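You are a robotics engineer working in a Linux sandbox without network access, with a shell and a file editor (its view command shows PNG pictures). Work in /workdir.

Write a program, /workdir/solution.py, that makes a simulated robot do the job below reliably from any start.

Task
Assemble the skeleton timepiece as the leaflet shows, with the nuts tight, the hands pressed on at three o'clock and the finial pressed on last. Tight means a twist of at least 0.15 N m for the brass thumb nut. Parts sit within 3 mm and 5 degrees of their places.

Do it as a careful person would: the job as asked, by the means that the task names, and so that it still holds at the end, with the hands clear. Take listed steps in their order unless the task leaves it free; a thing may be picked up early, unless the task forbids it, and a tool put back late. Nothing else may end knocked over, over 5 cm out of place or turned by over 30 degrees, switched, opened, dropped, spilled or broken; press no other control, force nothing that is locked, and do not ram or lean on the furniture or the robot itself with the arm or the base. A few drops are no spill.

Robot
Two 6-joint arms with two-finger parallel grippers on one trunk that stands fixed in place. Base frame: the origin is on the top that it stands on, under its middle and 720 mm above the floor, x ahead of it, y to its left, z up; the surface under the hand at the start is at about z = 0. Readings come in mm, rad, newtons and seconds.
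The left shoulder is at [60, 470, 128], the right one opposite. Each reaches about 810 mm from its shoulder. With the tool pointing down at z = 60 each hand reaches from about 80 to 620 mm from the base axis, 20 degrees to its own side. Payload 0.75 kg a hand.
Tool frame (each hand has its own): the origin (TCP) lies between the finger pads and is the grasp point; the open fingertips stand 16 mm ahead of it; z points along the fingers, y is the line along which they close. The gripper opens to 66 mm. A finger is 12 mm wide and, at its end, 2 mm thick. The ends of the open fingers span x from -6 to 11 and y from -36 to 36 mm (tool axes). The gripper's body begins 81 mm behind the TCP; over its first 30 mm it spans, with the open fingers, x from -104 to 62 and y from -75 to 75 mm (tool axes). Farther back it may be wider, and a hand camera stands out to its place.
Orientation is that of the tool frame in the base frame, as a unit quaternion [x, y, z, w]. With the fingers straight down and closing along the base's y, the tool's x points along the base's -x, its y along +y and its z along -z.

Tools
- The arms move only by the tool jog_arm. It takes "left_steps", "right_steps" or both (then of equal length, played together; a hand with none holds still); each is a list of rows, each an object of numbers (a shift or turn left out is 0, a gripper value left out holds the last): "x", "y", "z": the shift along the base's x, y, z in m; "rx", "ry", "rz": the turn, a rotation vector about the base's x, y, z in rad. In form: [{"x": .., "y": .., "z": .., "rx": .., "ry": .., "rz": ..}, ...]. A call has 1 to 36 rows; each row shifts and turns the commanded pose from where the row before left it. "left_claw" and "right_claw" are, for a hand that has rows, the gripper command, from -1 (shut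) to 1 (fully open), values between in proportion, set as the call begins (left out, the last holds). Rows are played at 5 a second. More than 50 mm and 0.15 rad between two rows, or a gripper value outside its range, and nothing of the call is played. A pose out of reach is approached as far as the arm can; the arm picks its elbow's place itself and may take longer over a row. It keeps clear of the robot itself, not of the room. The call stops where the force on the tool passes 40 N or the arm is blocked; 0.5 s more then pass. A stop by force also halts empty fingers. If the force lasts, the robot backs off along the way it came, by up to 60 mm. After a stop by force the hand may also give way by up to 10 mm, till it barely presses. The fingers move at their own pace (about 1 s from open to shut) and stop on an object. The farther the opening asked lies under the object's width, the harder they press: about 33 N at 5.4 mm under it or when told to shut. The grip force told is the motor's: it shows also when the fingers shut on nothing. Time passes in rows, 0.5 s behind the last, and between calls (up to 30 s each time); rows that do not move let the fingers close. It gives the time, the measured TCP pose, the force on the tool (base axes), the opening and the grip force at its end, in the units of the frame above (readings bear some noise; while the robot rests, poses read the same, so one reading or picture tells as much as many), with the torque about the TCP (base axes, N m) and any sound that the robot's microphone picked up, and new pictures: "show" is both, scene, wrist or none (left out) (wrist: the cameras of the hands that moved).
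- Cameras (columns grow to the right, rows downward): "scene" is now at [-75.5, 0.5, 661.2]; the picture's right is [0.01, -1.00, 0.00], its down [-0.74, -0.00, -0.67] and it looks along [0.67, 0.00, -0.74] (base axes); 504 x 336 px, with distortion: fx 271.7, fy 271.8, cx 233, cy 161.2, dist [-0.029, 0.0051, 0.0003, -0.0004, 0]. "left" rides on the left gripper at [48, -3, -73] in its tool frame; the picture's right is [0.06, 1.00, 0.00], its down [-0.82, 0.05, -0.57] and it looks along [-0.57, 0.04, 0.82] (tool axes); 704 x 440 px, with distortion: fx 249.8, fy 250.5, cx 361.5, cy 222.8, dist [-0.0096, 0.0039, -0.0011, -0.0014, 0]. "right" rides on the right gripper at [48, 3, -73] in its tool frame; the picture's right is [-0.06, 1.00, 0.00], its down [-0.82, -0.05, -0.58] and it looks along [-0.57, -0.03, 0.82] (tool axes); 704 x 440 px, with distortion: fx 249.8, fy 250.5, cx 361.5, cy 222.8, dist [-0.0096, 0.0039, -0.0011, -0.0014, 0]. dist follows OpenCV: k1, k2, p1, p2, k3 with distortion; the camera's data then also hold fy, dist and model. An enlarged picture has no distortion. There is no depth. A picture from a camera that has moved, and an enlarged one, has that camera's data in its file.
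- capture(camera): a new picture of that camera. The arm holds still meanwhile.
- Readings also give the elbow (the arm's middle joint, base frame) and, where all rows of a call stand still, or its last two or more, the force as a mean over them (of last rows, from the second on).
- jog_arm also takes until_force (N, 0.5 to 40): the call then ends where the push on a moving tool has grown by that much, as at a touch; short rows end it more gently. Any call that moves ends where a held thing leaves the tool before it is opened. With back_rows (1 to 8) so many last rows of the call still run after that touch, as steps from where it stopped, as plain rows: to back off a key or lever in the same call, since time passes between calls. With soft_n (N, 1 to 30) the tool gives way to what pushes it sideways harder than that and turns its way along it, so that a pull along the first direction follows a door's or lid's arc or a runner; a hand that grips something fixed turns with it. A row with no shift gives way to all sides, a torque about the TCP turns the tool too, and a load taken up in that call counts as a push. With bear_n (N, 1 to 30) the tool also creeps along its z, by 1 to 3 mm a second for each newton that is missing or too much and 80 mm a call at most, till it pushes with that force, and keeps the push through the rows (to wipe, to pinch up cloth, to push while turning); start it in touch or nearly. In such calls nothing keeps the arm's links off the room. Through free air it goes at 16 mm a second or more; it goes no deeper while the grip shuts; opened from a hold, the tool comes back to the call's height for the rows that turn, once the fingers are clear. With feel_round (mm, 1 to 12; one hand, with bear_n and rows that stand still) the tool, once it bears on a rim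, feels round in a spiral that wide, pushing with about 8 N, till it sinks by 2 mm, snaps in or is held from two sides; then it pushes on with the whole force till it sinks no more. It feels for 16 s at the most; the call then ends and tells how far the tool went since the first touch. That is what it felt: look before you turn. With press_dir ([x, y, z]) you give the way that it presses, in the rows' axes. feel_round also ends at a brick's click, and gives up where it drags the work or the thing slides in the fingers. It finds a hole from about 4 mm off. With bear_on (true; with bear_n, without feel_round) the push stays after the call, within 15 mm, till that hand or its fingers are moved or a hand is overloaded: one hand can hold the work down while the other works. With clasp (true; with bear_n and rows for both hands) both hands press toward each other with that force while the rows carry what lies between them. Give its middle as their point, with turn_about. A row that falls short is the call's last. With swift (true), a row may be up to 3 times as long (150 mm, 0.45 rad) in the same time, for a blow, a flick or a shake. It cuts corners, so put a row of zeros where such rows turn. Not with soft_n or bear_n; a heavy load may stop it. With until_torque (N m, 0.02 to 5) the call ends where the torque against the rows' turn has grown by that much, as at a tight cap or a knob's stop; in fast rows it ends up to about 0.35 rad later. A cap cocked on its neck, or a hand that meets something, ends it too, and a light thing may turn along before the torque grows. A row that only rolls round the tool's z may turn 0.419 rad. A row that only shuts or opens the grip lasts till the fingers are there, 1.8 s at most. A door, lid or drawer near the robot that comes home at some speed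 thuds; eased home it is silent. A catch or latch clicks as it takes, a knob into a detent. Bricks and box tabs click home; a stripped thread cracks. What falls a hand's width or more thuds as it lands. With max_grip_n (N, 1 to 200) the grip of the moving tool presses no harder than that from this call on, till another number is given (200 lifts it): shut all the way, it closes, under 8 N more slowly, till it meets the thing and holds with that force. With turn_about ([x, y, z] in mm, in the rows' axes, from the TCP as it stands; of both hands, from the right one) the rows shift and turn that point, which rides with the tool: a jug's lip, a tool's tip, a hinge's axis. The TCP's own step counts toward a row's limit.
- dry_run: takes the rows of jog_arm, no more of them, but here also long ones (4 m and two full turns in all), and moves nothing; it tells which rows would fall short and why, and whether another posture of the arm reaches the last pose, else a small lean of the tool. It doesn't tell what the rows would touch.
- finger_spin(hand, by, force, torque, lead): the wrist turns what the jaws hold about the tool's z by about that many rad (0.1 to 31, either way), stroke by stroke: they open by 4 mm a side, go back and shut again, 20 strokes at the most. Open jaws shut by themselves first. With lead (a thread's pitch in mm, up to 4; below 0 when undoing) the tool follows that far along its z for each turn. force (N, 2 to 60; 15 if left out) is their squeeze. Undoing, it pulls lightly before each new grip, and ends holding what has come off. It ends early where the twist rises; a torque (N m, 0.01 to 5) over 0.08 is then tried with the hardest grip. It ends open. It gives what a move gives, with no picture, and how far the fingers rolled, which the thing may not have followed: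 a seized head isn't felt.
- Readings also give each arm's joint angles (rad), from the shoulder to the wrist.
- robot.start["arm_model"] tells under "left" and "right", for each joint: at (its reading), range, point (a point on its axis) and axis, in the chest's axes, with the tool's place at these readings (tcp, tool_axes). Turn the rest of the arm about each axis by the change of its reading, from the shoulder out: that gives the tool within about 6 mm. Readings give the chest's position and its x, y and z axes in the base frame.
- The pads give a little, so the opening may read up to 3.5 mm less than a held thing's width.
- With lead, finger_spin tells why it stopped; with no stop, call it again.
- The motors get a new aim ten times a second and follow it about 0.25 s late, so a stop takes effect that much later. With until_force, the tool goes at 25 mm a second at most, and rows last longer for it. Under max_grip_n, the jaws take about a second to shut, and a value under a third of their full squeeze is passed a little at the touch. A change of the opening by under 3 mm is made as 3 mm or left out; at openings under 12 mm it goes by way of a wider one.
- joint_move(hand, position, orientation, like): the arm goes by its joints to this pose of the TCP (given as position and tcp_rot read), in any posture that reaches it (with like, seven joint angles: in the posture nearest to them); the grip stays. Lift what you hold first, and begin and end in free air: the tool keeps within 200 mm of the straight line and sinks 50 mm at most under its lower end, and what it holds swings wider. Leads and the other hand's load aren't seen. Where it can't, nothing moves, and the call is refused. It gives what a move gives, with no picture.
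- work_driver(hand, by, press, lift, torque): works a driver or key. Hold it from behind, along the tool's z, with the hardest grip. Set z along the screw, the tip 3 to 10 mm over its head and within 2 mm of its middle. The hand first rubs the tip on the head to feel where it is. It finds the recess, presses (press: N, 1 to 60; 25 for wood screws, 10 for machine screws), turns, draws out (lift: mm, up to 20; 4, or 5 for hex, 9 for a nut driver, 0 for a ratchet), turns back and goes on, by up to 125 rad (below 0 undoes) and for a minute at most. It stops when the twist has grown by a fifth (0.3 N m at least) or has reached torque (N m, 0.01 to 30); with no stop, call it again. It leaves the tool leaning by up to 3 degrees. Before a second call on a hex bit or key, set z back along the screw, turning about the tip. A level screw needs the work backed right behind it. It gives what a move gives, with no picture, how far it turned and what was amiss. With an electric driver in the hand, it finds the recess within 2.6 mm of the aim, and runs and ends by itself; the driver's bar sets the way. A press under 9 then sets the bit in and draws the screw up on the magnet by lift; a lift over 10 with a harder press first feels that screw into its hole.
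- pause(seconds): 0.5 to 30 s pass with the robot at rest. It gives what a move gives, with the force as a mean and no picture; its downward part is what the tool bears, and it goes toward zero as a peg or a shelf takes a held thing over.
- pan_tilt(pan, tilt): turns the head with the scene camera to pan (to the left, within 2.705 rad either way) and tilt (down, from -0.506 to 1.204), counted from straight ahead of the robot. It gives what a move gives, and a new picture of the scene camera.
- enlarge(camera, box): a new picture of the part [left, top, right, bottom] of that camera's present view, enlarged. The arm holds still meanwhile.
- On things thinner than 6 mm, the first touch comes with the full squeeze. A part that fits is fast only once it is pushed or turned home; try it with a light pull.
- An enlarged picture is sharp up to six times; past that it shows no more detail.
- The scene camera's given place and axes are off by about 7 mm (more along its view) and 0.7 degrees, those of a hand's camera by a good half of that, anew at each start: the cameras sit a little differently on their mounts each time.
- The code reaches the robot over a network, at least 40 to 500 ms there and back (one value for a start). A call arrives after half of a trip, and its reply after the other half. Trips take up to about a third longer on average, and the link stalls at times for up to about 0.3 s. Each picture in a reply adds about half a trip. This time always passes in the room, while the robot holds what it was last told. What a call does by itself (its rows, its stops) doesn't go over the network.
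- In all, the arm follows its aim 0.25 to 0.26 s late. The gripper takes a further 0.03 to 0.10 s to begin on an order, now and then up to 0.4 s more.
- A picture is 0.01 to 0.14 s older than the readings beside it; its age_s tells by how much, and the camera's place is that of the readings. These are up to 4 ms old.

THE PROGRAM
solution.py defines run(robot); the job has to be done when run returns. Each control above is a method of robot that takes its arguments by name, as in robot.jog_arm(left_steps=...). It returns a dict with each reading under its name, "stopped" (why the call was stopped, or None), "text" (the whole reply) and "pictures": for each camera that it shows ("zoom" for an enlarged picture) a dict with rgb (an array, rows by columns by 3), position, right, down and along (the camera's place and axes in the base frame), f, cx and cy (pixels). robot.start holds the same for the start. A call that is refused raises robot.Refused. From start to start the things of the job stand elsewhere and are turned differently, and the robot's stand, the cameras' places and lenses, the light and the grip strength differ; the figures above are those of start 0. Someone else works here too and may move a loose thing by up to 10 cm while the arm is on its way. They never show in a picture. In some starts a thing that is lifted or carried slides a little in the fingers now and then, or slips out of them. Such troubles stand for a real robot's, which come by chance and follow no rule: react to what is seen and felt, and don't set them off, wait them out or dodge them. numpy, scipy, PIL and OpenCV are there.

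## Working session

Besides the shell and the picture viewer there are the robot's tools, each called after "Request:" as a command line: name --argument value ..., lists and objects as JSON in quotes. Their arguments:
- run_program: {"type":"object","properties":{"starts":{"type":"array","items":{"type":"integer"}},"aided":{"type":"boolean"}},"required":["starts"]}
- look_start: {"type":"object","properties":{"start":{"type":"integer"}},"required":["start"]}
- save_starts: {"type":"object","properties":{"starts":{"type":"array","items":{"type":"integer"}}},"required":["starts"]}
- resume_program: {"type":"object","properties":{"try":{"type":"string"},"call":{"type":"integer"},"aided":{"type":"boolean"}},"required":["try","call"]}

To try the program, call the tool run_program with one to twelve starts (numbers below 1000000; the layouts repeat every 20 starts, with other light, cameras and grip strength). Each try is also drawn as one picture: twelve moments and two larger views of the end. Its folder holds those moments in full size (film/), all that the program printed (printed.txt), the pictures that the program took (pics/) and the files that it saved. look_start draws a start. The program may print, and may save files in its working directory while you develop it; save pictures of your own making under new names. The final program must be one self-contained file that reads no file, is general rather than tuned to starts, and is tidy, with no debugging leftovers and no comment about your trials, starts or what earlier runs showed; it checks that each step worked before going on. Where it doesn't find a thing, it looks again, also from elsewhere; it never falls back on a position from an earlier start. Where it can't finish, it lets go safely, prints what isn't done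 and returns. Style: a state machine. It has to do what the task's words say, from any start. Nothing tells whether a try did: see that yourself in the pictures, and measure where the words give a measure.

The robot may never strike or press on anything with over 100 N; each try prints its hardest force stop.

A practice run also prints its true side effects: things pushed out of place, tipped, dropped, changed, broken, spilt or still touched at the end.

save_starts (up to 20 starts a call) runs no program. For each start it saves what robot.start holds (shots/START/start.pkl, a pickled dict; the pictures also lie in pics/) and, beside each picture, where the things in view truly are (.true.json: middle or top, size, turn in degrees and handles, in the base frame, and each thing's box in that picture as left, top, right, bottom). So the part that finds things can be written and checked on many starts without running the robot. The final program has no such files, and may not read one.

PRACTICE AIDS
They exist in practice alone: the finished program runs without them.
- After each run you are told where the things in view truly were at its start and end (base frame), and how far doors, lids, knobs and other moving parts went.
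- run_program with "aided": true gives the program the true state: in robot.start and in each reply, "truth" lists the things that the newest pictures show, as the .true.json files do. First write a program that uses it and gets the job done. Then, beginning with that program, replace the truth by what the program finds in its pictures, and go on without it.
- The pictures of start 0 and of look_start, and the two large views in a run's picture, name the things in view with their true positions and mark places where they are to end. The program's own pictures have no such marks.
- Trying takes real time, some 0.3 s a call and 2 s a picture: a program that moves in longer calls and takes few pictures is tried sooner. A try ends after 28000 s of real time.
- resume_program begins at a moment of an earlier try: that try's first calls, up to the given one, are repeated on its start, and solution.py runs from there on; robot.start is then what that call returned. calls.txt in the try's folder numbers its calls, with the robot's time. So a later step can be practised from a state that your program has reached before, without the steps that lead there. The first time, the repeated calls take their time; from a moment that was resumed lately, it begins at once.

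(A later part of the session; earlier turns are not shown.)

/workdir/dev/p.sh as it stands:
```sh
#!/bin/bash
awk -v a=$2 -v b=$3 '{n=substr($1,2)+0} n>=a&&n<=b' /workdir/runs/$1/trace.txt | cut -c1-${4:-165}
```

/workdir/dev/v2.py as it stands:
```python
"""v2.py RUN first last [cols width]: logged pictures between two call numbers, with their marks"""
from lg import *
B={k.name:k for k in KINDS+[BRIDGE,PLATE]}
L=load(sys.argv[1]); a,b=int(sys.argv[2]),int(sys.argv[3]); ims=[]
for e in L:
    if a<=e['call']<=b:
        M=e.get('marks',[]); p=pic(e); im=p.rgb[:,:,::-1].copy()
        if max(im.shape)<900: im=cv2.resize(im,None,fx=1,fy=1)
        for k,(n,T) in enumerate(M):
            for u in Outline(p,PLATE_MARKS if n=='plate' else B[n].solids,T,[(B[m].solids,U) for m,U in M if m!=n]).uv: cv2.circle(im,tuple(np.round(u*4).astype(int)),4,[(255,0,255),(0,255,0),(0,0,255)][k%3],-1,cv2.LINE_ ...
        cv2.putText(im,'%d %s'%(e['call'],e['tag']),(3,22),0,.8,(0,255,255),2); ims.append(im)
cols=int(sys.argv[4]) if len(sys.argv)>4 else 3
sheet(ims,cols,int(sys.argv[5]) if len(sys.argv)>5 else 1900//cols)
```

```bash
cd /workdir && for r in runs/043_start{21,22,30,32,36,37,24}; do echo "--- $r"; awk '/== bridge/{f=1} /== brass thumb/{f=0} f' $r/trace.txt | grep -v -E "reach|find|held 0.[789]|held 1|plate [01]" | cut -c1-110 | head -42; done
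```

```text
--- runs/043_start21
#516 == bridge bar left final cost 2.79 pitch 20 h 3.00 from [283.4 -1.7 23.2] 1 to [400.7 4.7 81. ] 0
#526 shut 19.60 20 [0.8 -1.2 1.2] [-3.9 6.8 1.9]
#531 offset [-5.1 -6.4 24.4] tilt [-0. 0.4 -0.5] [-9.1 11.4 -6. ]
#533 offset [2.6 1.3 6.8] tilt [0.1 0. 0.2] [11.4 -15.4 -1.5]
#535 offset [0.5 -0.7 6.7] tilt [-0.2 0.6 -0.6] [6.3 -7. -1.8]
#537 offset [-0.1 0.7 7.8] tilt [0.1 0.8 -1. ] [10. -10.4 -3.7]
#539 offset [1.2 -1.2 10.4] tilt [-0.5 0.2 -0.4] [12.9 -14.4 -0.4]
#541 offset [-0. 0.5 8. ] tilt [-0. 0.6 -0.4] [6.9 -8. -2.3]
#543 offset [-0.6 -0.1 -4.4] tilt [5.8 2. -0.7] [-6.7 8.6 -5.3]
#543 stir
#545 offset [-0.5 0.1 -7.7] tilt [6.3 2.1 -0.8] [-7.6 9.9 -4.9]
#547 offset [-0.5 0.2 9.2] tilt [-0.9 0.1 -0. ] [10.3 -13.7 -2.4]
#549 offset [0.6 -0.3 9.9] tilt [-1.1 -0.3 0. ] [3.8 -3.7 -3.7]
#551 offset [-0.6 0.4 9.3] tilt [-0.9 -0. -0.1] [-3.1 3.8 -1. ]
#553 offset [-0.5 0.3 8.8] tilt [-0.8 0. -0.1] [-5. 7.1 -3.3]
#555 offset [-0.9 0.6 -7.7] tilt [-0. 0.6 -0.1] [1.9 -1. 0.6]
#557 offset [-0.7 -0.2 -40.2] tilt [2.2 -0.3 0. ] [8.1 -9.2 -1.4]
#559 offset [-0.9 -0.1 -45.6] tilt [0.4 -0.1 0.1] [-3.7 5.5 -1.2]
#565 check 0.91 [-0.6 -0. -0.2] [0. 1.4 0. ] [([395.0, 6.0, 85.0], -90.0, 0)]
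--- runs/043_start22
#449 == bridge bar left final cost 2.79 pitch 20 h 3.00 from [285.4 1.7 24.7] 1 to [401.8 8.9 81. ] 0
#462 shut 19.60 20 [-0.2 -0.7 -1.8] [-0.3 -0.4 0.3]
#467 offset [-1.8 -4.7 25.8] tilt [-0.2 -0.4 -0.5] [-7.1 7.6 -4.2]
#469 offset [0.8 1.2 1. ] tilt [0.4 0.7 -0.2] [12.1 -15.1 -0.6]
#471 offset [0.1 2.1 3.3] tilt [0.7 0.9 -0.3] [1. -0.8 -8.7]
#473 offset [1.4 -0.1 9.5] tilt [-0.5 0. -0.1] [7.7 -10.8 -1.9]
#475 offset [-0.2 0.6 9.6] tilt [-0.3 0.6 -0.2] [0.3 -0.3 -5. ]
#477 offset [-0.1 -0.2 -9.6] tilt [1.6 2.3 -0.3] [-10.9 13.5 -6.6]
#479 offset [0.6 -1.8 5.5] tilt [0.2 0.1 -0.3] [13. -14.7 -2.3]
#481 offset [0.4 0. 7.1] tilt [0.5 0.2 0.1] [7.1 -8. -4.9]
#483 offset [0.6 0.4 -4.4] tilt [1. 0.5 0.2] [-0.3 1.1 0. ]
#485 offset [-0.5 -0.7 -41.1] tilt [1.7 -0.2 -0.2] [10.5 -13.1 -1.2]
#487 offset [-0.7 -0. -42. ] tilt [1.4 -0.2 -0.1] [-6.2 7.2 -3. ]
#493 check 0.90 [-0.6 0.2 0.6] [0.1 1.5 0.1] [([396.0, 6.0, 85.0], -90.0, 0)]
--- runs/043_start30
#530 == bridge bar left final cost 2.72 pitch 10 h 1.00 from [283.6 1.2 24.9] 1 to [399.6 8.8 81. ] 0
#544 shut 19.80 20 [-1.9 0. -0.6] [-0.5 0. 5.1]
#549 offset [-3.7 -0.7 20.7] tilt [0.5 0. -0.5] [14.6 -17.5 1.5]
#551 offset [-0.3 -0.5 7.4] tilt [-0.3 0.2 0.1] [10. -12.5 -2.4]
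#553 offset [0.5 0.6 9.4] tilt [-0.1 0. 0.3] [4.8 -5.1 -2. ]
#555 offset [0.7 -0.8 9.3] tilt [-0.5 -0. 0.1] [7.7 -9.8 -0.5]
#557 offset [-0.9 1. 11.2] tilt [-0. 0.3 0.2] [-1.7 2.1 -4.9]
#559 offset [0.2 0. 6.6] tilt [0.1 0.4 0.3] [-1.7 3.2 -2.2]
#561 offset [-1.2 0.9 -12.3] tilt [1.9 1.9 0.2] [-7.8 10. -4.6]
#563 offset [-0.7 -0.2 0.8] tilt [0.4 0.4 -0.3] [13.6 -16.2 -1.3]
#565 offset [-0.8 -0.8 8. ] tilt [-0.2 0. -0.3] [11.1 -14. -3.2]
#567 offset [-0.9 -1. 7.8] tilt [0. 0.2 -0.1] [7.1 -6.8 -1.7]
#569 offset [0.6 -0.3 7.6] tilt [0.2 0.2 0.2] [2.1 -1.4 -5. ]
#571 offset [-0.3 -0.1 -7.1] tilt [0.9 1.1 0.1] [-3. 4.5 -0.5]
#573 offset [0.4 0.2 -42.2] tilt [-2.1 0.1 0. ] [10.4 -13.9 -0.3]
#579 check 0.71 [-1.4 -1.4 6.2] [0. -0.1 2.2] [([397.0, 6.0, 89.0], -90.0, 2)]
#590 shut 19.60 20 [-0.3 -1.4 -0.8] [5. -6.8 -0.5]
#591 offset [0.5 0.4 -41.9] tilt [-2. -0.1 -0.1] [5. -6.8 -0.5]
#593 offset [-0.2 1. -45. ] tilt [-0.1 -0.1 -0.3] [-8.7 10.5 -0.2]
#599 check 0.91 [-0.5 0.8 -0.1] [-0.1 1.3 -0.2] [([396.0, 7.0, 85.0], -90.0, 0)]
--- runs/043_start32
#532 == bridge bar left final cost 1.98 pitch 0 h 1.00 from [279.6 50. 22.1] 1 to [397.2 54.7 81. ] 0
#532 !! aim lost [0. 0. -0.1 -0. 0. 0. ]
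#544 shut 19.70 20 [0.5 -1.2 -0.3] [-0.7 3.1 4. ]
#549 offset [0.9 -5.4 20.3] tilt [-1.2 0.1 -0.5] [14.8 -16.3 2.2]
#551 offset [-0.5 -0.9 7.1] tilt [0.3 -0.4 -0.2] [14.4 -15.6 0.1]
#553 offset [-2. 0.5 6.6] tilt [0.9 -0.3 -0.5] [2. -1.9 -3.1]
#555 offset [-0.2 0.2 6. ] tilt [0.2 -0.3 -0.1] [-5.2 5. -6.6]
#557 offset [0.1 -0.4 -5.3] tilt [7.9 0.5 -0.2] [-6.4 7.3 -1.2]
#557 stir
#559 offset [-2.3 -2.1 -12.5] tilt [6.9 1.2 -0.6] [5.6 -7.3 1.6]
#561 offset [-3.4 -2.7 15. ] tilt [-2.8 -0. -0.6] [11.4 -14. -1.2]
#563 offset [-2.9 -2.9 0.9] tilt [-1.1 0.6 -0.5] [-1.1 -0.1 0.2]
#565 offset [-3.9 -2.9 3. ] tilt [-1.1 1. -0.6] [2.9 -6.3 -7.9]
#567 offset [-3.2 -2.9 4.3] tilt [-1. 0.8 -0.3] [3.5 -7.9 -8.4]
#569 offset [-3.6 -2.4 4.3] tilt [-0.8 0.6 -0.5] [4.7 -7.4 -3.6]
#571 offset [-3.1 -2.5 3.7] tilt [-0.5 0.2 -0.3] [1.6 -5.4 -4.9]
#573 offset [-1.9 -2.3 3.2] tilt [-0.3 -0.2 -0. ] [-0.5 -3.5 -8.1]
#575 offset [-2.1 -2.2 3.1] tilt [-0.1 -0.3 -0.1] [2.8 -8.9 -5.5]
#577 offset [-1.8 -3. -4.4] tilt [0.1 -0.2 -0.2] [-3. -1.1 0.5]
#579 offset [-1.2 -2.4 -36.6] tilt [0.2 -0.8 -0.3] [9.3 -19.3 -0.5]
#581 offset [-1.5 -2.5 -39.9] tilt [-0. -0.6 -0.1] [-8.1 3.2 -0.3]
#584 offset [-0.4 -2. -39.7] tilt [-0.1 -0.7 -0.1] [-2.6 -2. -6.9]
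#587 offset [-0.2 -1.2 -39.7] tilt [-0.1 -0.3 -0.2] [-0.5 -4.2 8.9]
#590 offset [-0.1 -1.2 -39.6] tilt [0.1 -0.1 -0.1] [-6.7 4. 6. ]
#596 check 0.85 [0. 1.1 7.8] [0. 1.8 -0.3] [([396.0, 57.0, 93.0], -90.0, 0)]
#610 !! step 11, regrip: the fingers were stopped on their way down
#616 check 0.92 [0.2 1.2 7.6] [-0.1 2.1 -0.4] [([396.0, 57.0, 93.0], -90.0, 0)]
#628 !! step 11, regrip: the fingers were stopped on their way down
#634 check 0.93 [0.1 1.3 7.6] [-0.1 2. -0.4] [([396.0, 57.0, 93.0], -90.0, 0)]
#644 shut 19.70 20 [-0.1 -0.8 0.5] [-6. 7.8 1. ]
#645 offset [-0.1 0.3 -40.3] tilt [-0.5 2.5 -0.5] [-6. 7.8 1. ]
#647 offset [0.3 -1.6 -43.6] tilt [0.9 0.5 -0.1] [12.6 -13.1 -1.2]
#653 check 0.94 [-0.3 0.1 -0.1] [-0.3 1.5 0. ] [([396.0, 56.0, 85.0], -90.0, 0)]
--- runs/043_start36
#477 == bridge bar left final cost 2.41 pitch 10 h 1.00 from [275.3 4.1 20.3] 1 to [388.8 7.9 81. ] 0
#488 shut 19.70 20 [1.2 0.2 -1. ] [0.6 -2.3 1.2]
#493 offset [-2.7 -2.9 18.4] tilt [0.2 -0. -0.6] [15.2 -18.7 0.6]
#495 offset [-1.6 -0.2 7.5] tilt [-0.3 0.4 0.1] [14.3 -17.8 0. ]
#497 offset [0. 1.7 9.5] tilt [0.1 0.3 0.1] [-5.2 6.4 -7. ]
#499 offset [0.7 -1. 10.2] tilt [-0.7 -0. 0.1] [8.7 -10. -0.1]
#501 offset [-0.2 1.6 9.3] tilt [0. 0.4 0.1] [-6.9 9.3 -5.5]
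#503 offset [0.7 -0. 9.5] tilt [-0.3 0.3 0.1] [4.4 -4.8 -1.8]
#505 offset [0.4 0.3 -8.1] tilt [0.8 1.5 0.1] [-0.1 1. -1. ]
#507 offset [0.3 1.1 5.4] tilt [0.2 0.5 -0.1] [11.6 -14.2 -2.1]
#509 offset [0.5 -0.9 5.9] tilt [-0.3 0.4 -0.1] [10.3 -12.6 -0.9]
#511 offset [-0. 0.7 4.9] tilt [0.1 0.6 0.1] [4. -5. -3.1]
#513 offset [-0.3 1. 5.1] tilt [0.1 0.6 0.1] [-5.4 6.9 -6.5]
#515 offset [1.1 -1. 7.2] tilt [-0.3 0.4 0.1] [5.1 -7. -1.5]
#517 offset [-0.1 0.1 6.6] tilt [-0.1 0.4 -0. ] [-0.5 0.3 -3.9]
#519 offset [-1.5 1.2 -9.4] tilt [0.7 1.2 -0.2] [-6.5 9.6 -2.3]
#521 offset [0.6 -0.5 -44.9] tilt [-0.1 0.1 -0.1] [12.5 -15. -1.3]
#527 check 0.94 [0.6 -0.4 -0. ] [-0.2 1.4 -0.2] [([397.0, 5.0, 85.0], -90.0, 0)]
--- runs/043_start37
#537 == bridge bar left final cost 2.76 pitch 10 h 1.00 from [284.8 3.5 24.3] 1 to [400.5 10.2 81. ] 0
#550 shut 19.80 20 [-1.9 -0.3 -1.1] [2.8 -6.4 0.2]
#555 offset [-2. -3.8 15.5] tilt [0.5 0.8 -0.8] [-1.7 2.1 -1.1]
#557 offset [1. 1.1 6. ] tilt [0.1 0.4 0.2] [13.9 -19.4 1.1]
#559 offset [0.1 0.3 6. ] tilt [-0.1 0.9 0. ] [2.9 -4.4 -3.9]
#561 offset [0.2 -0.6 -4.1] tilt [0.4 1.6 -0.1] [-0.5 0.8 -0.9]
#561 stir
#563 offset [-0.6 -0.6 -10.2] tilt [1.7 2.6 -0.4] [-3.1 4.5 -2.6]
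#565 offset [0.1 -0.5 8.5] tilt [-0.2 -0.1 -0.2] [13.4 -16.6 -1.7]
#567 offset [-0.5 -0.3 7.8] tilt [-0.3 0.1 -0. ] [9.3 -12.2 -1.4]
#569 offset [-0.3 -0.3 7.9] tilt [-0.3 0.1 -0. ] [8.5 -10.3 -0.9]
#571 offset [-0.9 -0.1 -4.7] tilt [0.5 0.6 -0.1] [-5.4 6.6 -3.3]
#573 offset [0.3 -0.5 -43.2] tilt [0.3 0.3 0. ] [13. -17.1 -2.5]
#579 check 0.85 [-0.7 0.6 0.5] [0.1 1.5 0.2] [([395.0, 7.0, 85.0], -90.0, 0)]
--- runs/043_start24
#503 == bridge bar right final cost 2.53 pitch 0 h 1.00 from [277.5 -50.2 25.4] 1 to [393.6 -45.5 81. ] 0
#520 shut 19.80 20 [-0.2 -0. 0.9] [1. 0.7 0.4]
#525 offset [-3.7 3.1 19.6] tilt [0.9 0.1 0.7] [14.4 19.3 2.4]
#527 offset [2.4 -2.4 8.2] tilt [-0.2 -0.1 -0.1] [14.4 18.4 1.2]
#529 offset [-1. -0.2 8.2] tilt [0.6 0.7 0.5] [-4.6 -6.4 -7.1]
#531 offset [1. 0.7 8.3] tilt [0.8 0.3 0.4] [9.8 12.2 0.6]
#533 offset [-1. -2.2 5.2] tilt [0. 0.8 0.6] [5.3 5.9 -3. ]
#535 offset [-0.4 -1.5 5.2] tilt [0.3 0.4 0.3] [-2.4 -4.2 -6.5]
#537 offset [-0.2 -1.2 5.7] tilt [0.4 0.3 0.3] [-3.5 -4. -6.6]
#539 offset [0.1 0.5 6. ] tilt [0.9 0. 0.3] [-4.9 -7.4 -3.7]
#541 offset [0.2 0.2 -6.1] tilt [0.4 1. 0.2] [-0.1 -0.5 3.2]
#541 stir
#543 offset [-0.2 -0.5 -5. ] tilt [9.9 1.8 -0.2] [6.8 7.7 7.7]
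#543 blocked; bias [0. 0. 0.]
#545 offset [0. 0.3 11.8] tilt [11.6 1. -0.1] [8.9 10.8 -3.1]
#545 slid 12.31 [0.1 -0.9 -2. ] 998.92
#545 !! step 11, insert: the part has slid too far in the fingers
#564 == bridge bar left final cost 12.70 pitch 40 h 3.00 from [278.5 -51.5 22.4] 1 to [392.5 -45.6 81. ] 0
#573 shut 19.80 20 [0.4 -0.3 0.6] [-2.8 5.4 1.7]
#578 offset [-5.1 -4.1 23.4] tilt [-0.6 -0.1 -1.1] [-1.5 1.2 -2. ]
#580 offset [0.9 -0.5 6.3] tilt [-0.4 0.7 0.3] [0.9 -2. 1.9]
#582 offset [1.1 -0.3 4.8] tilt [-0.4 0.8 -0.3] [1.5 -0.8 -2.9]
#584 offset [-0.2 -0.3 4.6] tilt [-0.3 1.1 -1.3] [-3.4 2.8 -4.8]
#586 held 0.69 pad [0. -0.1 0.5] turn [0.2 -0.1 -0.2] opening 19.80
#586 offset [-0.3 -2.1 -8.2] tilt [0.4 2.3 -1.3] [-0.7 1.7 -0.3]
#588 offset [-0.7 -2.7 5.7] tilt [0.4 0.1 -0.4] [11.5 -14.2 -2.7]
#590 offset [1.1 -2.4 4. ] tilt [1.1 -0.2 0.3] [14.3 -18.6 -9.6]
#592 offset [-0.1 -2.1 5.9] tilt [0.3 -0.6 -0.2] [11.7 -17.6 -12.4]
#594 offset [-0.5 -0.4 7.9] tilt [-0.4 -0.7 -0.3] [9.3 -16.2 -13.4]
#596 offset [-0.7 -0.2 5.1] tilt [-0.2 0.2 -0.3] [-2.9 1.1 -1.4]
#596 stir
#598 offset [-0.1 -0.7 -0.4] tilt [-0. 0.6 -0.1] [0.7 -1.5 0.9]
#598 blocked; bias [0. -1.2 -0.3]
#600 offset [0.3 0.9 -0. ] tilt [2.2 0.3 -0. ] [13.8 -21.2 -8.9]
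#602 offset [0.3 0.8 0.1] tilt [5.1 -0.1 -0.1] [14.7 -21.6 -9.3]
#604 offset [0. 0.6 0. ] tilt [6.4 0.1 -0.2] [16.7 -24. -10. ]
#606 offset [0. 1. -0.2] tilt [6.6 -0.1 -0.2] [12.3 -18.8 -14.2]
#608 offset [0. 1.4 -0.1] tilt [6.7 -0.4 -0.2] [22.2 -30.3 -12.5]
#610 offset [-0. 1.8 0. ] tilt [6.6 -0.6 -0.2] [20.9 -29.1 -15.6]
#612 offset [-0. 2. 0.1] tilt [6.6 -0.7 -0.2] [21.3 -29.4 -18.3]
#613 !! stopped jog_arm stopped in row 2 (left hand): the force on the tool passed its limit at 40 N (the read
#613 !! step 11, insert: stopped in row 2 (left hand): the force on the tool passed its limit at 40 N (the rea
```

```bash
cd /workdir && cp -r src /tmp/src_043 && cat dev/ed.py && grep -n -E "!!" runs/043_start{21,22,30,36,37,32}/trace.txt | grep -v "aim lost" | cut -c1-220 && sh dev/p.sh 043_start30 895 985 150
```

```text
def sub(f,a,b):
    f='/workdir/src/'+f; s=open(f).read(); assert s.count(a)==1,(f,a,s.count(a)); open(f,'w').write(s.replace(a,b))
def between(f,a,b,new):
    f='/workdir/src/'+f; s=open(f).read(); i=s.index(a); j=s.index(b,i+1) if b else len(s); open(f,'w').write(s[:i]+new+s[j:])
runs/043_start21/trace.txt:657:#1256 !! calls 1256 robot time 1578.70 wall 4777 cpu 145
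runs/043_start22/trace.txt:582:#1141 !! calls 1141 robot time 1610.10 wall 4990 cpu 140
runs/043_start30/trace.txt:26:#167 !! step 2, pick: it is not where it was
runs/043_start30/trace.txt:440:#912 !! step 14, align: the plate is not where it was
runs/043_start30/trace.txt:664:#1337 !! stopped jog_arm stopped in row 7 (right hand): the force on the tool passed its limit at 40 N (the readings are from after the stop); the commanded pose is now the me
runs/043_start30/trace.txt:668:#1348 !! calls 1348 robot time 2156.10 wall 6108 cpu 203
runs/043_start36/trace.txt:632:#1182 !! calls 1182 robot time 1517.80 wall 4928 cpu 175
runs/043_start37/trace.txt:15:#160 !! step 1, pick: the part has slid too far in the fingers
runs/043_start37/trace.txt:575:#1130 !! stopped jog_arm stopped in row 1 (right hand): the held thing left the tool; the commanded pose is now the measured one
runs/043_start37/trace.txt:588:#1152 !! step 16, regrip: the fingers were stopped on their way down
runs/043_start37/trace.txt:590:#1158 !! step 16, check: the plate is not where it was
runs/043_start37/trace.txt:601:#1186 !! step 16, regrip: the fingers were stopped on their way down
runs/043_start37/trace.txt:609:#1202 !! step 16, regrip: the fingers were stopped on their way down
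runs/043_start37/trace.txt:620:#1222 !! step 16, regrip: the fingers were stopped on their way down
runs/043_start37/trace.txt:626:#1560 !! not done: the hour hand may be loose or point aside, minute hand, finial
runs/043_start37/trace.txt:627:#1560 !! calls 1560 robot time 2254.70 wall 5954 cpu 473
runs/043_start32/trace.txt:49:#227 !! step 3, pick: the fingers were stopped on their way down
runs/043_start32/trace.txt:92:#318 !! step 5, pick: it is not where it was
runs/043_start32/trace.txt:248:#610 !! step 11, regrip: the fingers were stopped on their way down
runs/043_start32/trace.txt:257:#628 !! step 11, regrip: the fingers were stopped on their way down
runs/043_start32/trace.txt:301:#704 !! step 12, screw: the fingers were stopped on their way down
runs/043_start32/trace.txt:575:#1158 !! step 15, pick: the fingers were stopped on their way down
runs/043_start32/trace.txt:617:#1264 !! step 16, align: the part is not seen in the fingers
runs/043_start32/trace.txt:702:#1383 !! step 16, check: the part is not seen on its post
runs/043_start32/trace.txt:703:#1731 !! not done: hour hand, minute hand, finial
runs/043_start32/trace.txt:704:#1731 !! calls 1731 robot time 2399.70 wall 6450 cpu 443
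#896 hunch brass thumb nut [303. 158.8 21.4] 89.60 0.78 0.81 [([301.0, 157.0, 21.0], -46.0, 90)]
#896 == brass thumb nut left final cost 9.27 pitch 60 h 7.33 from [303. 158.8 21.4] 90 to [459.7 -47.1 89. ] 0
#899 find 1.19 [297. 154.8 20.3] [-1.4 0.5 -1. ] 89.75
#901 find 1.13 [296.6 154.8 20.2] [-0.4 -0. -0.1] 89.57
#904 reach 0 0.60 [0.1 -0.3 0.7] -3.02
#905 shut 21.10 23.00 [0.6 -0.6 -0.7] [2.2 -0.1 -0.1]
#907 held 0.98 pad [-0.4 0.7 1.8] turn [-0.9 0.3 1.4] opening 20.30
#910 held 1.11 pad [-0.2 -0.1 0.3] turn [-0.3 -1.3 0.5] opening 20.30
#910 plate 0.55 40 [-0.6 -1.4 -1.8] [-0. 0.1 0.1]
#910 offset [5.3 1.9 24.7] tilt [1.2 -0.8 0.3] [0.6 -0.8 3.6]
#912 held 0.99 pad [0.1 0. -0.1] turn [0.1 1.3 -0.2] opening 20.30
#912 plate 0.33 47 [1.1 -1.9 2.2] [-0.3 1.9 0.3]
#912 !! step 14, align: the plate is not where it was
#939 hunch brass thumb nut [304.8 156.4 21.4] 89.78 0.77 0.81 [([305.0, 154.0, 21.0], -48.0, 90)]
#939 == brass thumb nut left final cost 9.56 pitch -50 h 7.33 from [304.8 156.4 21.4] 90 to [452.4 -49.1 89. ] 0
#942 find 1.02 [301.3 151.2 19.8] [1.3 -0.8 -1.5] 89.74
#944 find 0.93 [301. 151.2 19.6] [-0.3 0. -0.2] 89.96
#946 reach 2 0.60 [-0.6 -0.5 -0.1] -1.15
#948 reach 0 0.60 [1.6 -0.2 1. ] 3.14
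#949 reach 0 0.60 [0.6 -0.5 0.7] 4.60
#950 shut 21.30 23.00 [0.1 1.2 -0.2] [-2.5 2.7 3. ]
#952 held 0.80 pad [-2.6 0.6 0.2] turn [0.5 -0.3 0.7] opening 21.30
#955 held 0.87 pad [-0.2 -0.1 0.5] turn [0.1 0.2 0.1] opening 21.30
#955 plate 0.99 67 [4.9 0.1 -0. ] [-0.1 -0.5 0.2]
#955 offset [1.2 3.4 23. ] tilt [0.1 -0.1 -0. ] [1.5 -1.8 2.7]
#957 offset [0.4 -0.9 8.1] tilt [1.1 0.4 -0.1] [1.1 -1.7 2. ]
#959 offset [-1.4 -3.6 6.6] tilt [-0.2 0. -0. ] [-1.4 4.1 -1.2]
#961 offset [-0.9 -4.7 0.8] tilt [0.3 0.5 -0.2] [-5.4 11.4 4. ]
#961 blocked; bias [-0.3 0. 0.8]
#963 offset [-1.4 -5.3 7.2] tilt [0. 0.2 -0.2] [5.7 -12.2 -2.3]
#965 offset [-0.3 0.6 6.7] tilt [1.1 -0. 1.5] [0.4 0.7 -0.9]
#967 offset [0. -1.6 8. ] tilt [0.2 -0.4 1.5] [2.5 -5.1 -0.4]
#969 offset [-0.1 1. 7.5] tilt [-0. -0.1 2.2] [-1.6 2. -0.9]
#971 offset [-0. -0. 7.8] tilt [0.2 0.3 1.9] [-0.1 -0.7 -1.2]
#973 offset [0.5 0.4 -0.1] tilt [1.6 0.6 1.7] [-4.8 11.3 4.3]
#973 stir
#975 held 0.93 pad [0.8 0. 0.6] turn [-0.4 -0.6 -0.6] opening 20.30
#975 offset [1. -1.2 -5.6] tilt [0.9 1. 1.7] [-1.4 1.8 5.5]
#979 strokes right 20.00 13
#983 find 0.96 [459.9 -46.6 95.1] [7.5 2.5 0.5] 0.10
#985 find 0.90 [460. -46.6 95.5] [0.1 -0.1 0.4] 0.28
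```

```bash
cd /workdir && sh dev/p.sh 043_start30 1222 1348 150; cd dev; python v2.py 043_start30 907 961 4 480
```

```text
#1222 check 0.74 [-0.2 0.3 4. ] [-0.1 -0.1 -1.1] [([397.0, 34.0, 108.0], -90.0, 1)]
#1224 held 0.69 pad [0. -0. -0.1] turn [0. 0.1 -0.5] opening 10.40
#1224 offset [0.7 -0.5 -25.8] tilt [-0.3 0.3 -0.9] [-1.3 -0.7 3. ]
#1225 sound ['heard: snap'] {'heard': 'snap'}
#1225 push 0 sunk 1.30 load 9.52 [-2.6 2.3 8.5] [([397.0, 33.0, 104.0], -91.0, 0)]
#1229 check 0.81 [0.5 0.3 0.5] [0.3 -0.5 -1.2] [([397.0, 33.0, 104.0], -91.0, 0)]
#1237 == minute hand right final cost 16.06 pitch -20 h 9.00 from [460.9 -379.3 15. ] 0 to [389.6 41.2 109. ] 0
#1240 find 0.92 [459.3 -375.9 12. ] [-1.6 3.4 2. ] 0.44
#1242 find 0.81 [459.6 -377.2 11.7] [0.3 -1.4 -0.3] 0.58
#1244 reach 9.76 0.60 [-0.4 -0.6 2.6] -2.26
#1246 reach 2 0.60 [0.3 0.4 1.2] -1.15
#1248 reach 0 0.60 [-0.2 -0.2 -1.3] -1.19
#1249 reach 0 0.60 [-0.1 0.1 -1.2] -0.61
#1250 reach 0 0 [0.1 -0.1 -1. ] -0.98
#1251 shut 11.00 12.40 [0. 0.3 0.8] [-0.3 0.5 -0.2]
#1253 held 0.79 pad [-1. -0.2 -0.1] turn [-0.2 -0.1 -0.2] opening 11.00
#1257 plate 0.91 202 [7.9 1.6 0.6] [0.6 0.3 0.4]
#1257 offset [-6.1 -2.1 21. ] tilt [-1.4 0.1 1.1] [10.3 17.3 4.2]
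#1259 offset [0.9 -0.6 6.8] tilt [0.2 -0.8 -0.6] [9.1 15.7 2.7]
#1261 offset [-0.6 -1.4 0.5] tilt [-0.5 -0. -0.3] [-7.6 -12.3 -2.8]
#1263 offset [-0.6 -0.9 7.5] tilt [0. -0.7 -0.2] [3.3 4.9 -1.7]
#1265 offset [-0.4 0.2 6. ] tilt [0.2 -0.8 -0.4] [-6.7 -12. -2.6]
#1267 offset [-0.8 -0.1 -10.2] tilt [-1.3 0.2 -0.1] [-7.8 -16. -3.8]
#1269 held 0.78 pad [-0.5 -0.1 -0.1] turn [2.5 -0.2 -4.9] opening 10.60
#1269 offset [0.1 0.3 -13.5] tilt [0.4 0.5 5.5] [9. 16.6 2.3]
#1270 check 0.80 [0.2 0.3 3.7] [0.3 0.3 5.7] [([407.0, 40.0, 120.0], -85.0, 1)]
#1272 offset [-0.6 0.5 -14.3] tilt [0.5 0.1 1.5] [-5.1 -10.2 -1.1]
#1273 check 0.84 [-0.5 0.6 2.9] [0.5 0. 1.6] [([407.0, 39.0, 119.0], -89.0, 1)]
#1275 offset [-0.6 0.6 -15. ] tilt [0.4 -0.2 0.6] [-7.5 -15.9 -3.4]
#1276 check 0.83 [-0.7 0.5 2.3] [0.4 -0.2 0.5] [([407.0, 39.0, 118.0], -90.0, 1)]
#1277 push 0 sunk 3.37 load 3.98 [-1.8 -5.9 2.2] [([406.0, 38.0, 115.0], -90.0, 2)]
#1278 sound ['heard: snap'] {'heard': 'snap'}
#1278 push 1 sunk 4.49 load 6.23 [4.5 3.7 7.9] [([407.0, 38.0, 114.0], -89.0, 2)]
#1282 check 0.89 [-0.5 0.1 -2.2] [-0.1 0.3 0.4] [([407.0, 39.0, 114.0], -90.0, 0)]
#1291 == finial right final cost 5.64 pitch 20 h 8.00 from [501.1 -316.5 16.5] 0 to [393.8 37.9 119. ] 0
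#1294 find 0.89 [497.7 -316.1 10.8] [-3.4 0.3 0.8] 0.09
#1296 find 0.87 [498.4 -316.9 11.4] [0.7 -0.7 0.5] 0.12
#1298 reach 2 0.60 [-0.5 0.4 -1. ] 2.63
#1299 shut 12.00 13.00 [-0.2 0.5 -0.9] [-1.3 -1.3 2.1]
#1304 held 0.77 pad [-0.1 -0.2 0.5] turn [-0. 1.6 0. ] opening 12.00
#1304 plate 0.83 322 [3.7 2.2 1.3] [0.5 0.1 0.2]
#1304 offset [1.5 -5.6 20.4] tilt [-0.9 1.5 -0.6] [11. 18.2 4. ]
#1306 plate 1.02 260 [0.5 0.1 -0.9] [0.6 0.4 0.2]
#1306 offset [-2. 1.1 6.9] tilt [-0.2 -0.8 0. ] [11.2 16.3 3. ]
#1308 offset [-4. 1.9 5.8] tilt [0.1 -0.6 0.3] [-2.1 -2.9 1.7]
#1310 offset [-3.6 2.3 -0.7] tilt [-0.1 0.2 0.3] [-8.3 -12.4 2.5]
#1310 blocked; bias [0.4 0.6 -0.7]
#1312 offset [-3.9 1.7 10.6] tilt [-0.1 -0.9 0.3] [7.2 10.6 -0.3]
#1314 offset [-0.5 -1.1 2.1] tilt [-0.5 0.1 -1.6] [-4.2 -6.1 0.2]
#1316 offset [-0.6 -0.6 1.8] tilt [-0.6 -0.1 -1.3] [-3.1 -3.2 -2.8]
#1318 offset [-0.8 -0.8 2.8] tilt [-0.7 -0. -1.3] [-5.4 -9.2 -3.6]
#1320 offset [-0.2 0.9 3.5] tilt [-0.5 -0.7 -1.1] [0.9 1.9 -0.7]
#1322 offset [0.9 1.6 0.1] tilt [-0.6 -0.1 -1.1] [-8.1 -13.4 4.1]
#1322 stir
#1324 held 0.60 pad [-0.3 0. -1.1] turn [0.3 10.8 -0.3] opening 11.60
#1324 offset [1.5 2.9 0.3] tilt [-3. 10. -1.] [-1.4 -2.4 6.5]
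#1324 blocked; bias [0.4 0.6 -0.7]
#1326 offset [-0.3 0.1 7.2] tilt [-3.1 10.3 -1. ] [10.9 17.8 3.9]
#1326 slid 11.97 [-0.6 0.1 -0.4] 0.47
#1328 held 0.76 pad [0.3 -0. -0.5] turn [0.2 1.3 -0.1] opening 11.60
#1328 offset [-1. -1.4 -3.6] tilt [-3.9 13. -1. ] [-8.4 -13.5 1.8]
#1330 plate 0.93 245 [0.1 -1.1 -0.4] [0.2 0.2 -0. ]
#1330 offset [-0.4 -0.4 -4.1] tilt [0.2 -0.7 0.2] [6.1 10.3 2.6]
#1331 push 0 sunk 0.11 load 0.86 [3.7 5.7 2.9] []
#1332 push 1 sunk 0.08 load 1.12 [4.4 5.8 3.3] []
#1333 push 2 sunk 1.24 load 8.36 [7.6 11.9 12.6] []
#1334 stirred sunk 1.22 load 7.06 [6.7 12.5 11.3] []
#1335 push 3 sunk 3.05 load 9.12 [9.1 15.1 14.4] []
#1336 stirred sunk 3.11 load 10.72 [7.1 12. 14.9] []
#1337 !! stopped jog_arm stopped in row 7 (right hand): the force on the tool passed its limit at 40 N (the readings are from after the stop); the com
#1337 sound ['heard: snap'] {'heard': 'snap'}
#1341 plate 0.92 85 [-0.1 0.6 -0.8] [0.2 0.2 -0.2]
#1341 check 0.78 [-0.4 -0. 1.1] [-0.1 0.6 0.1] []
#1348 !! calls 1348 robot time 2156.10 wall 6108 cpu 203
```

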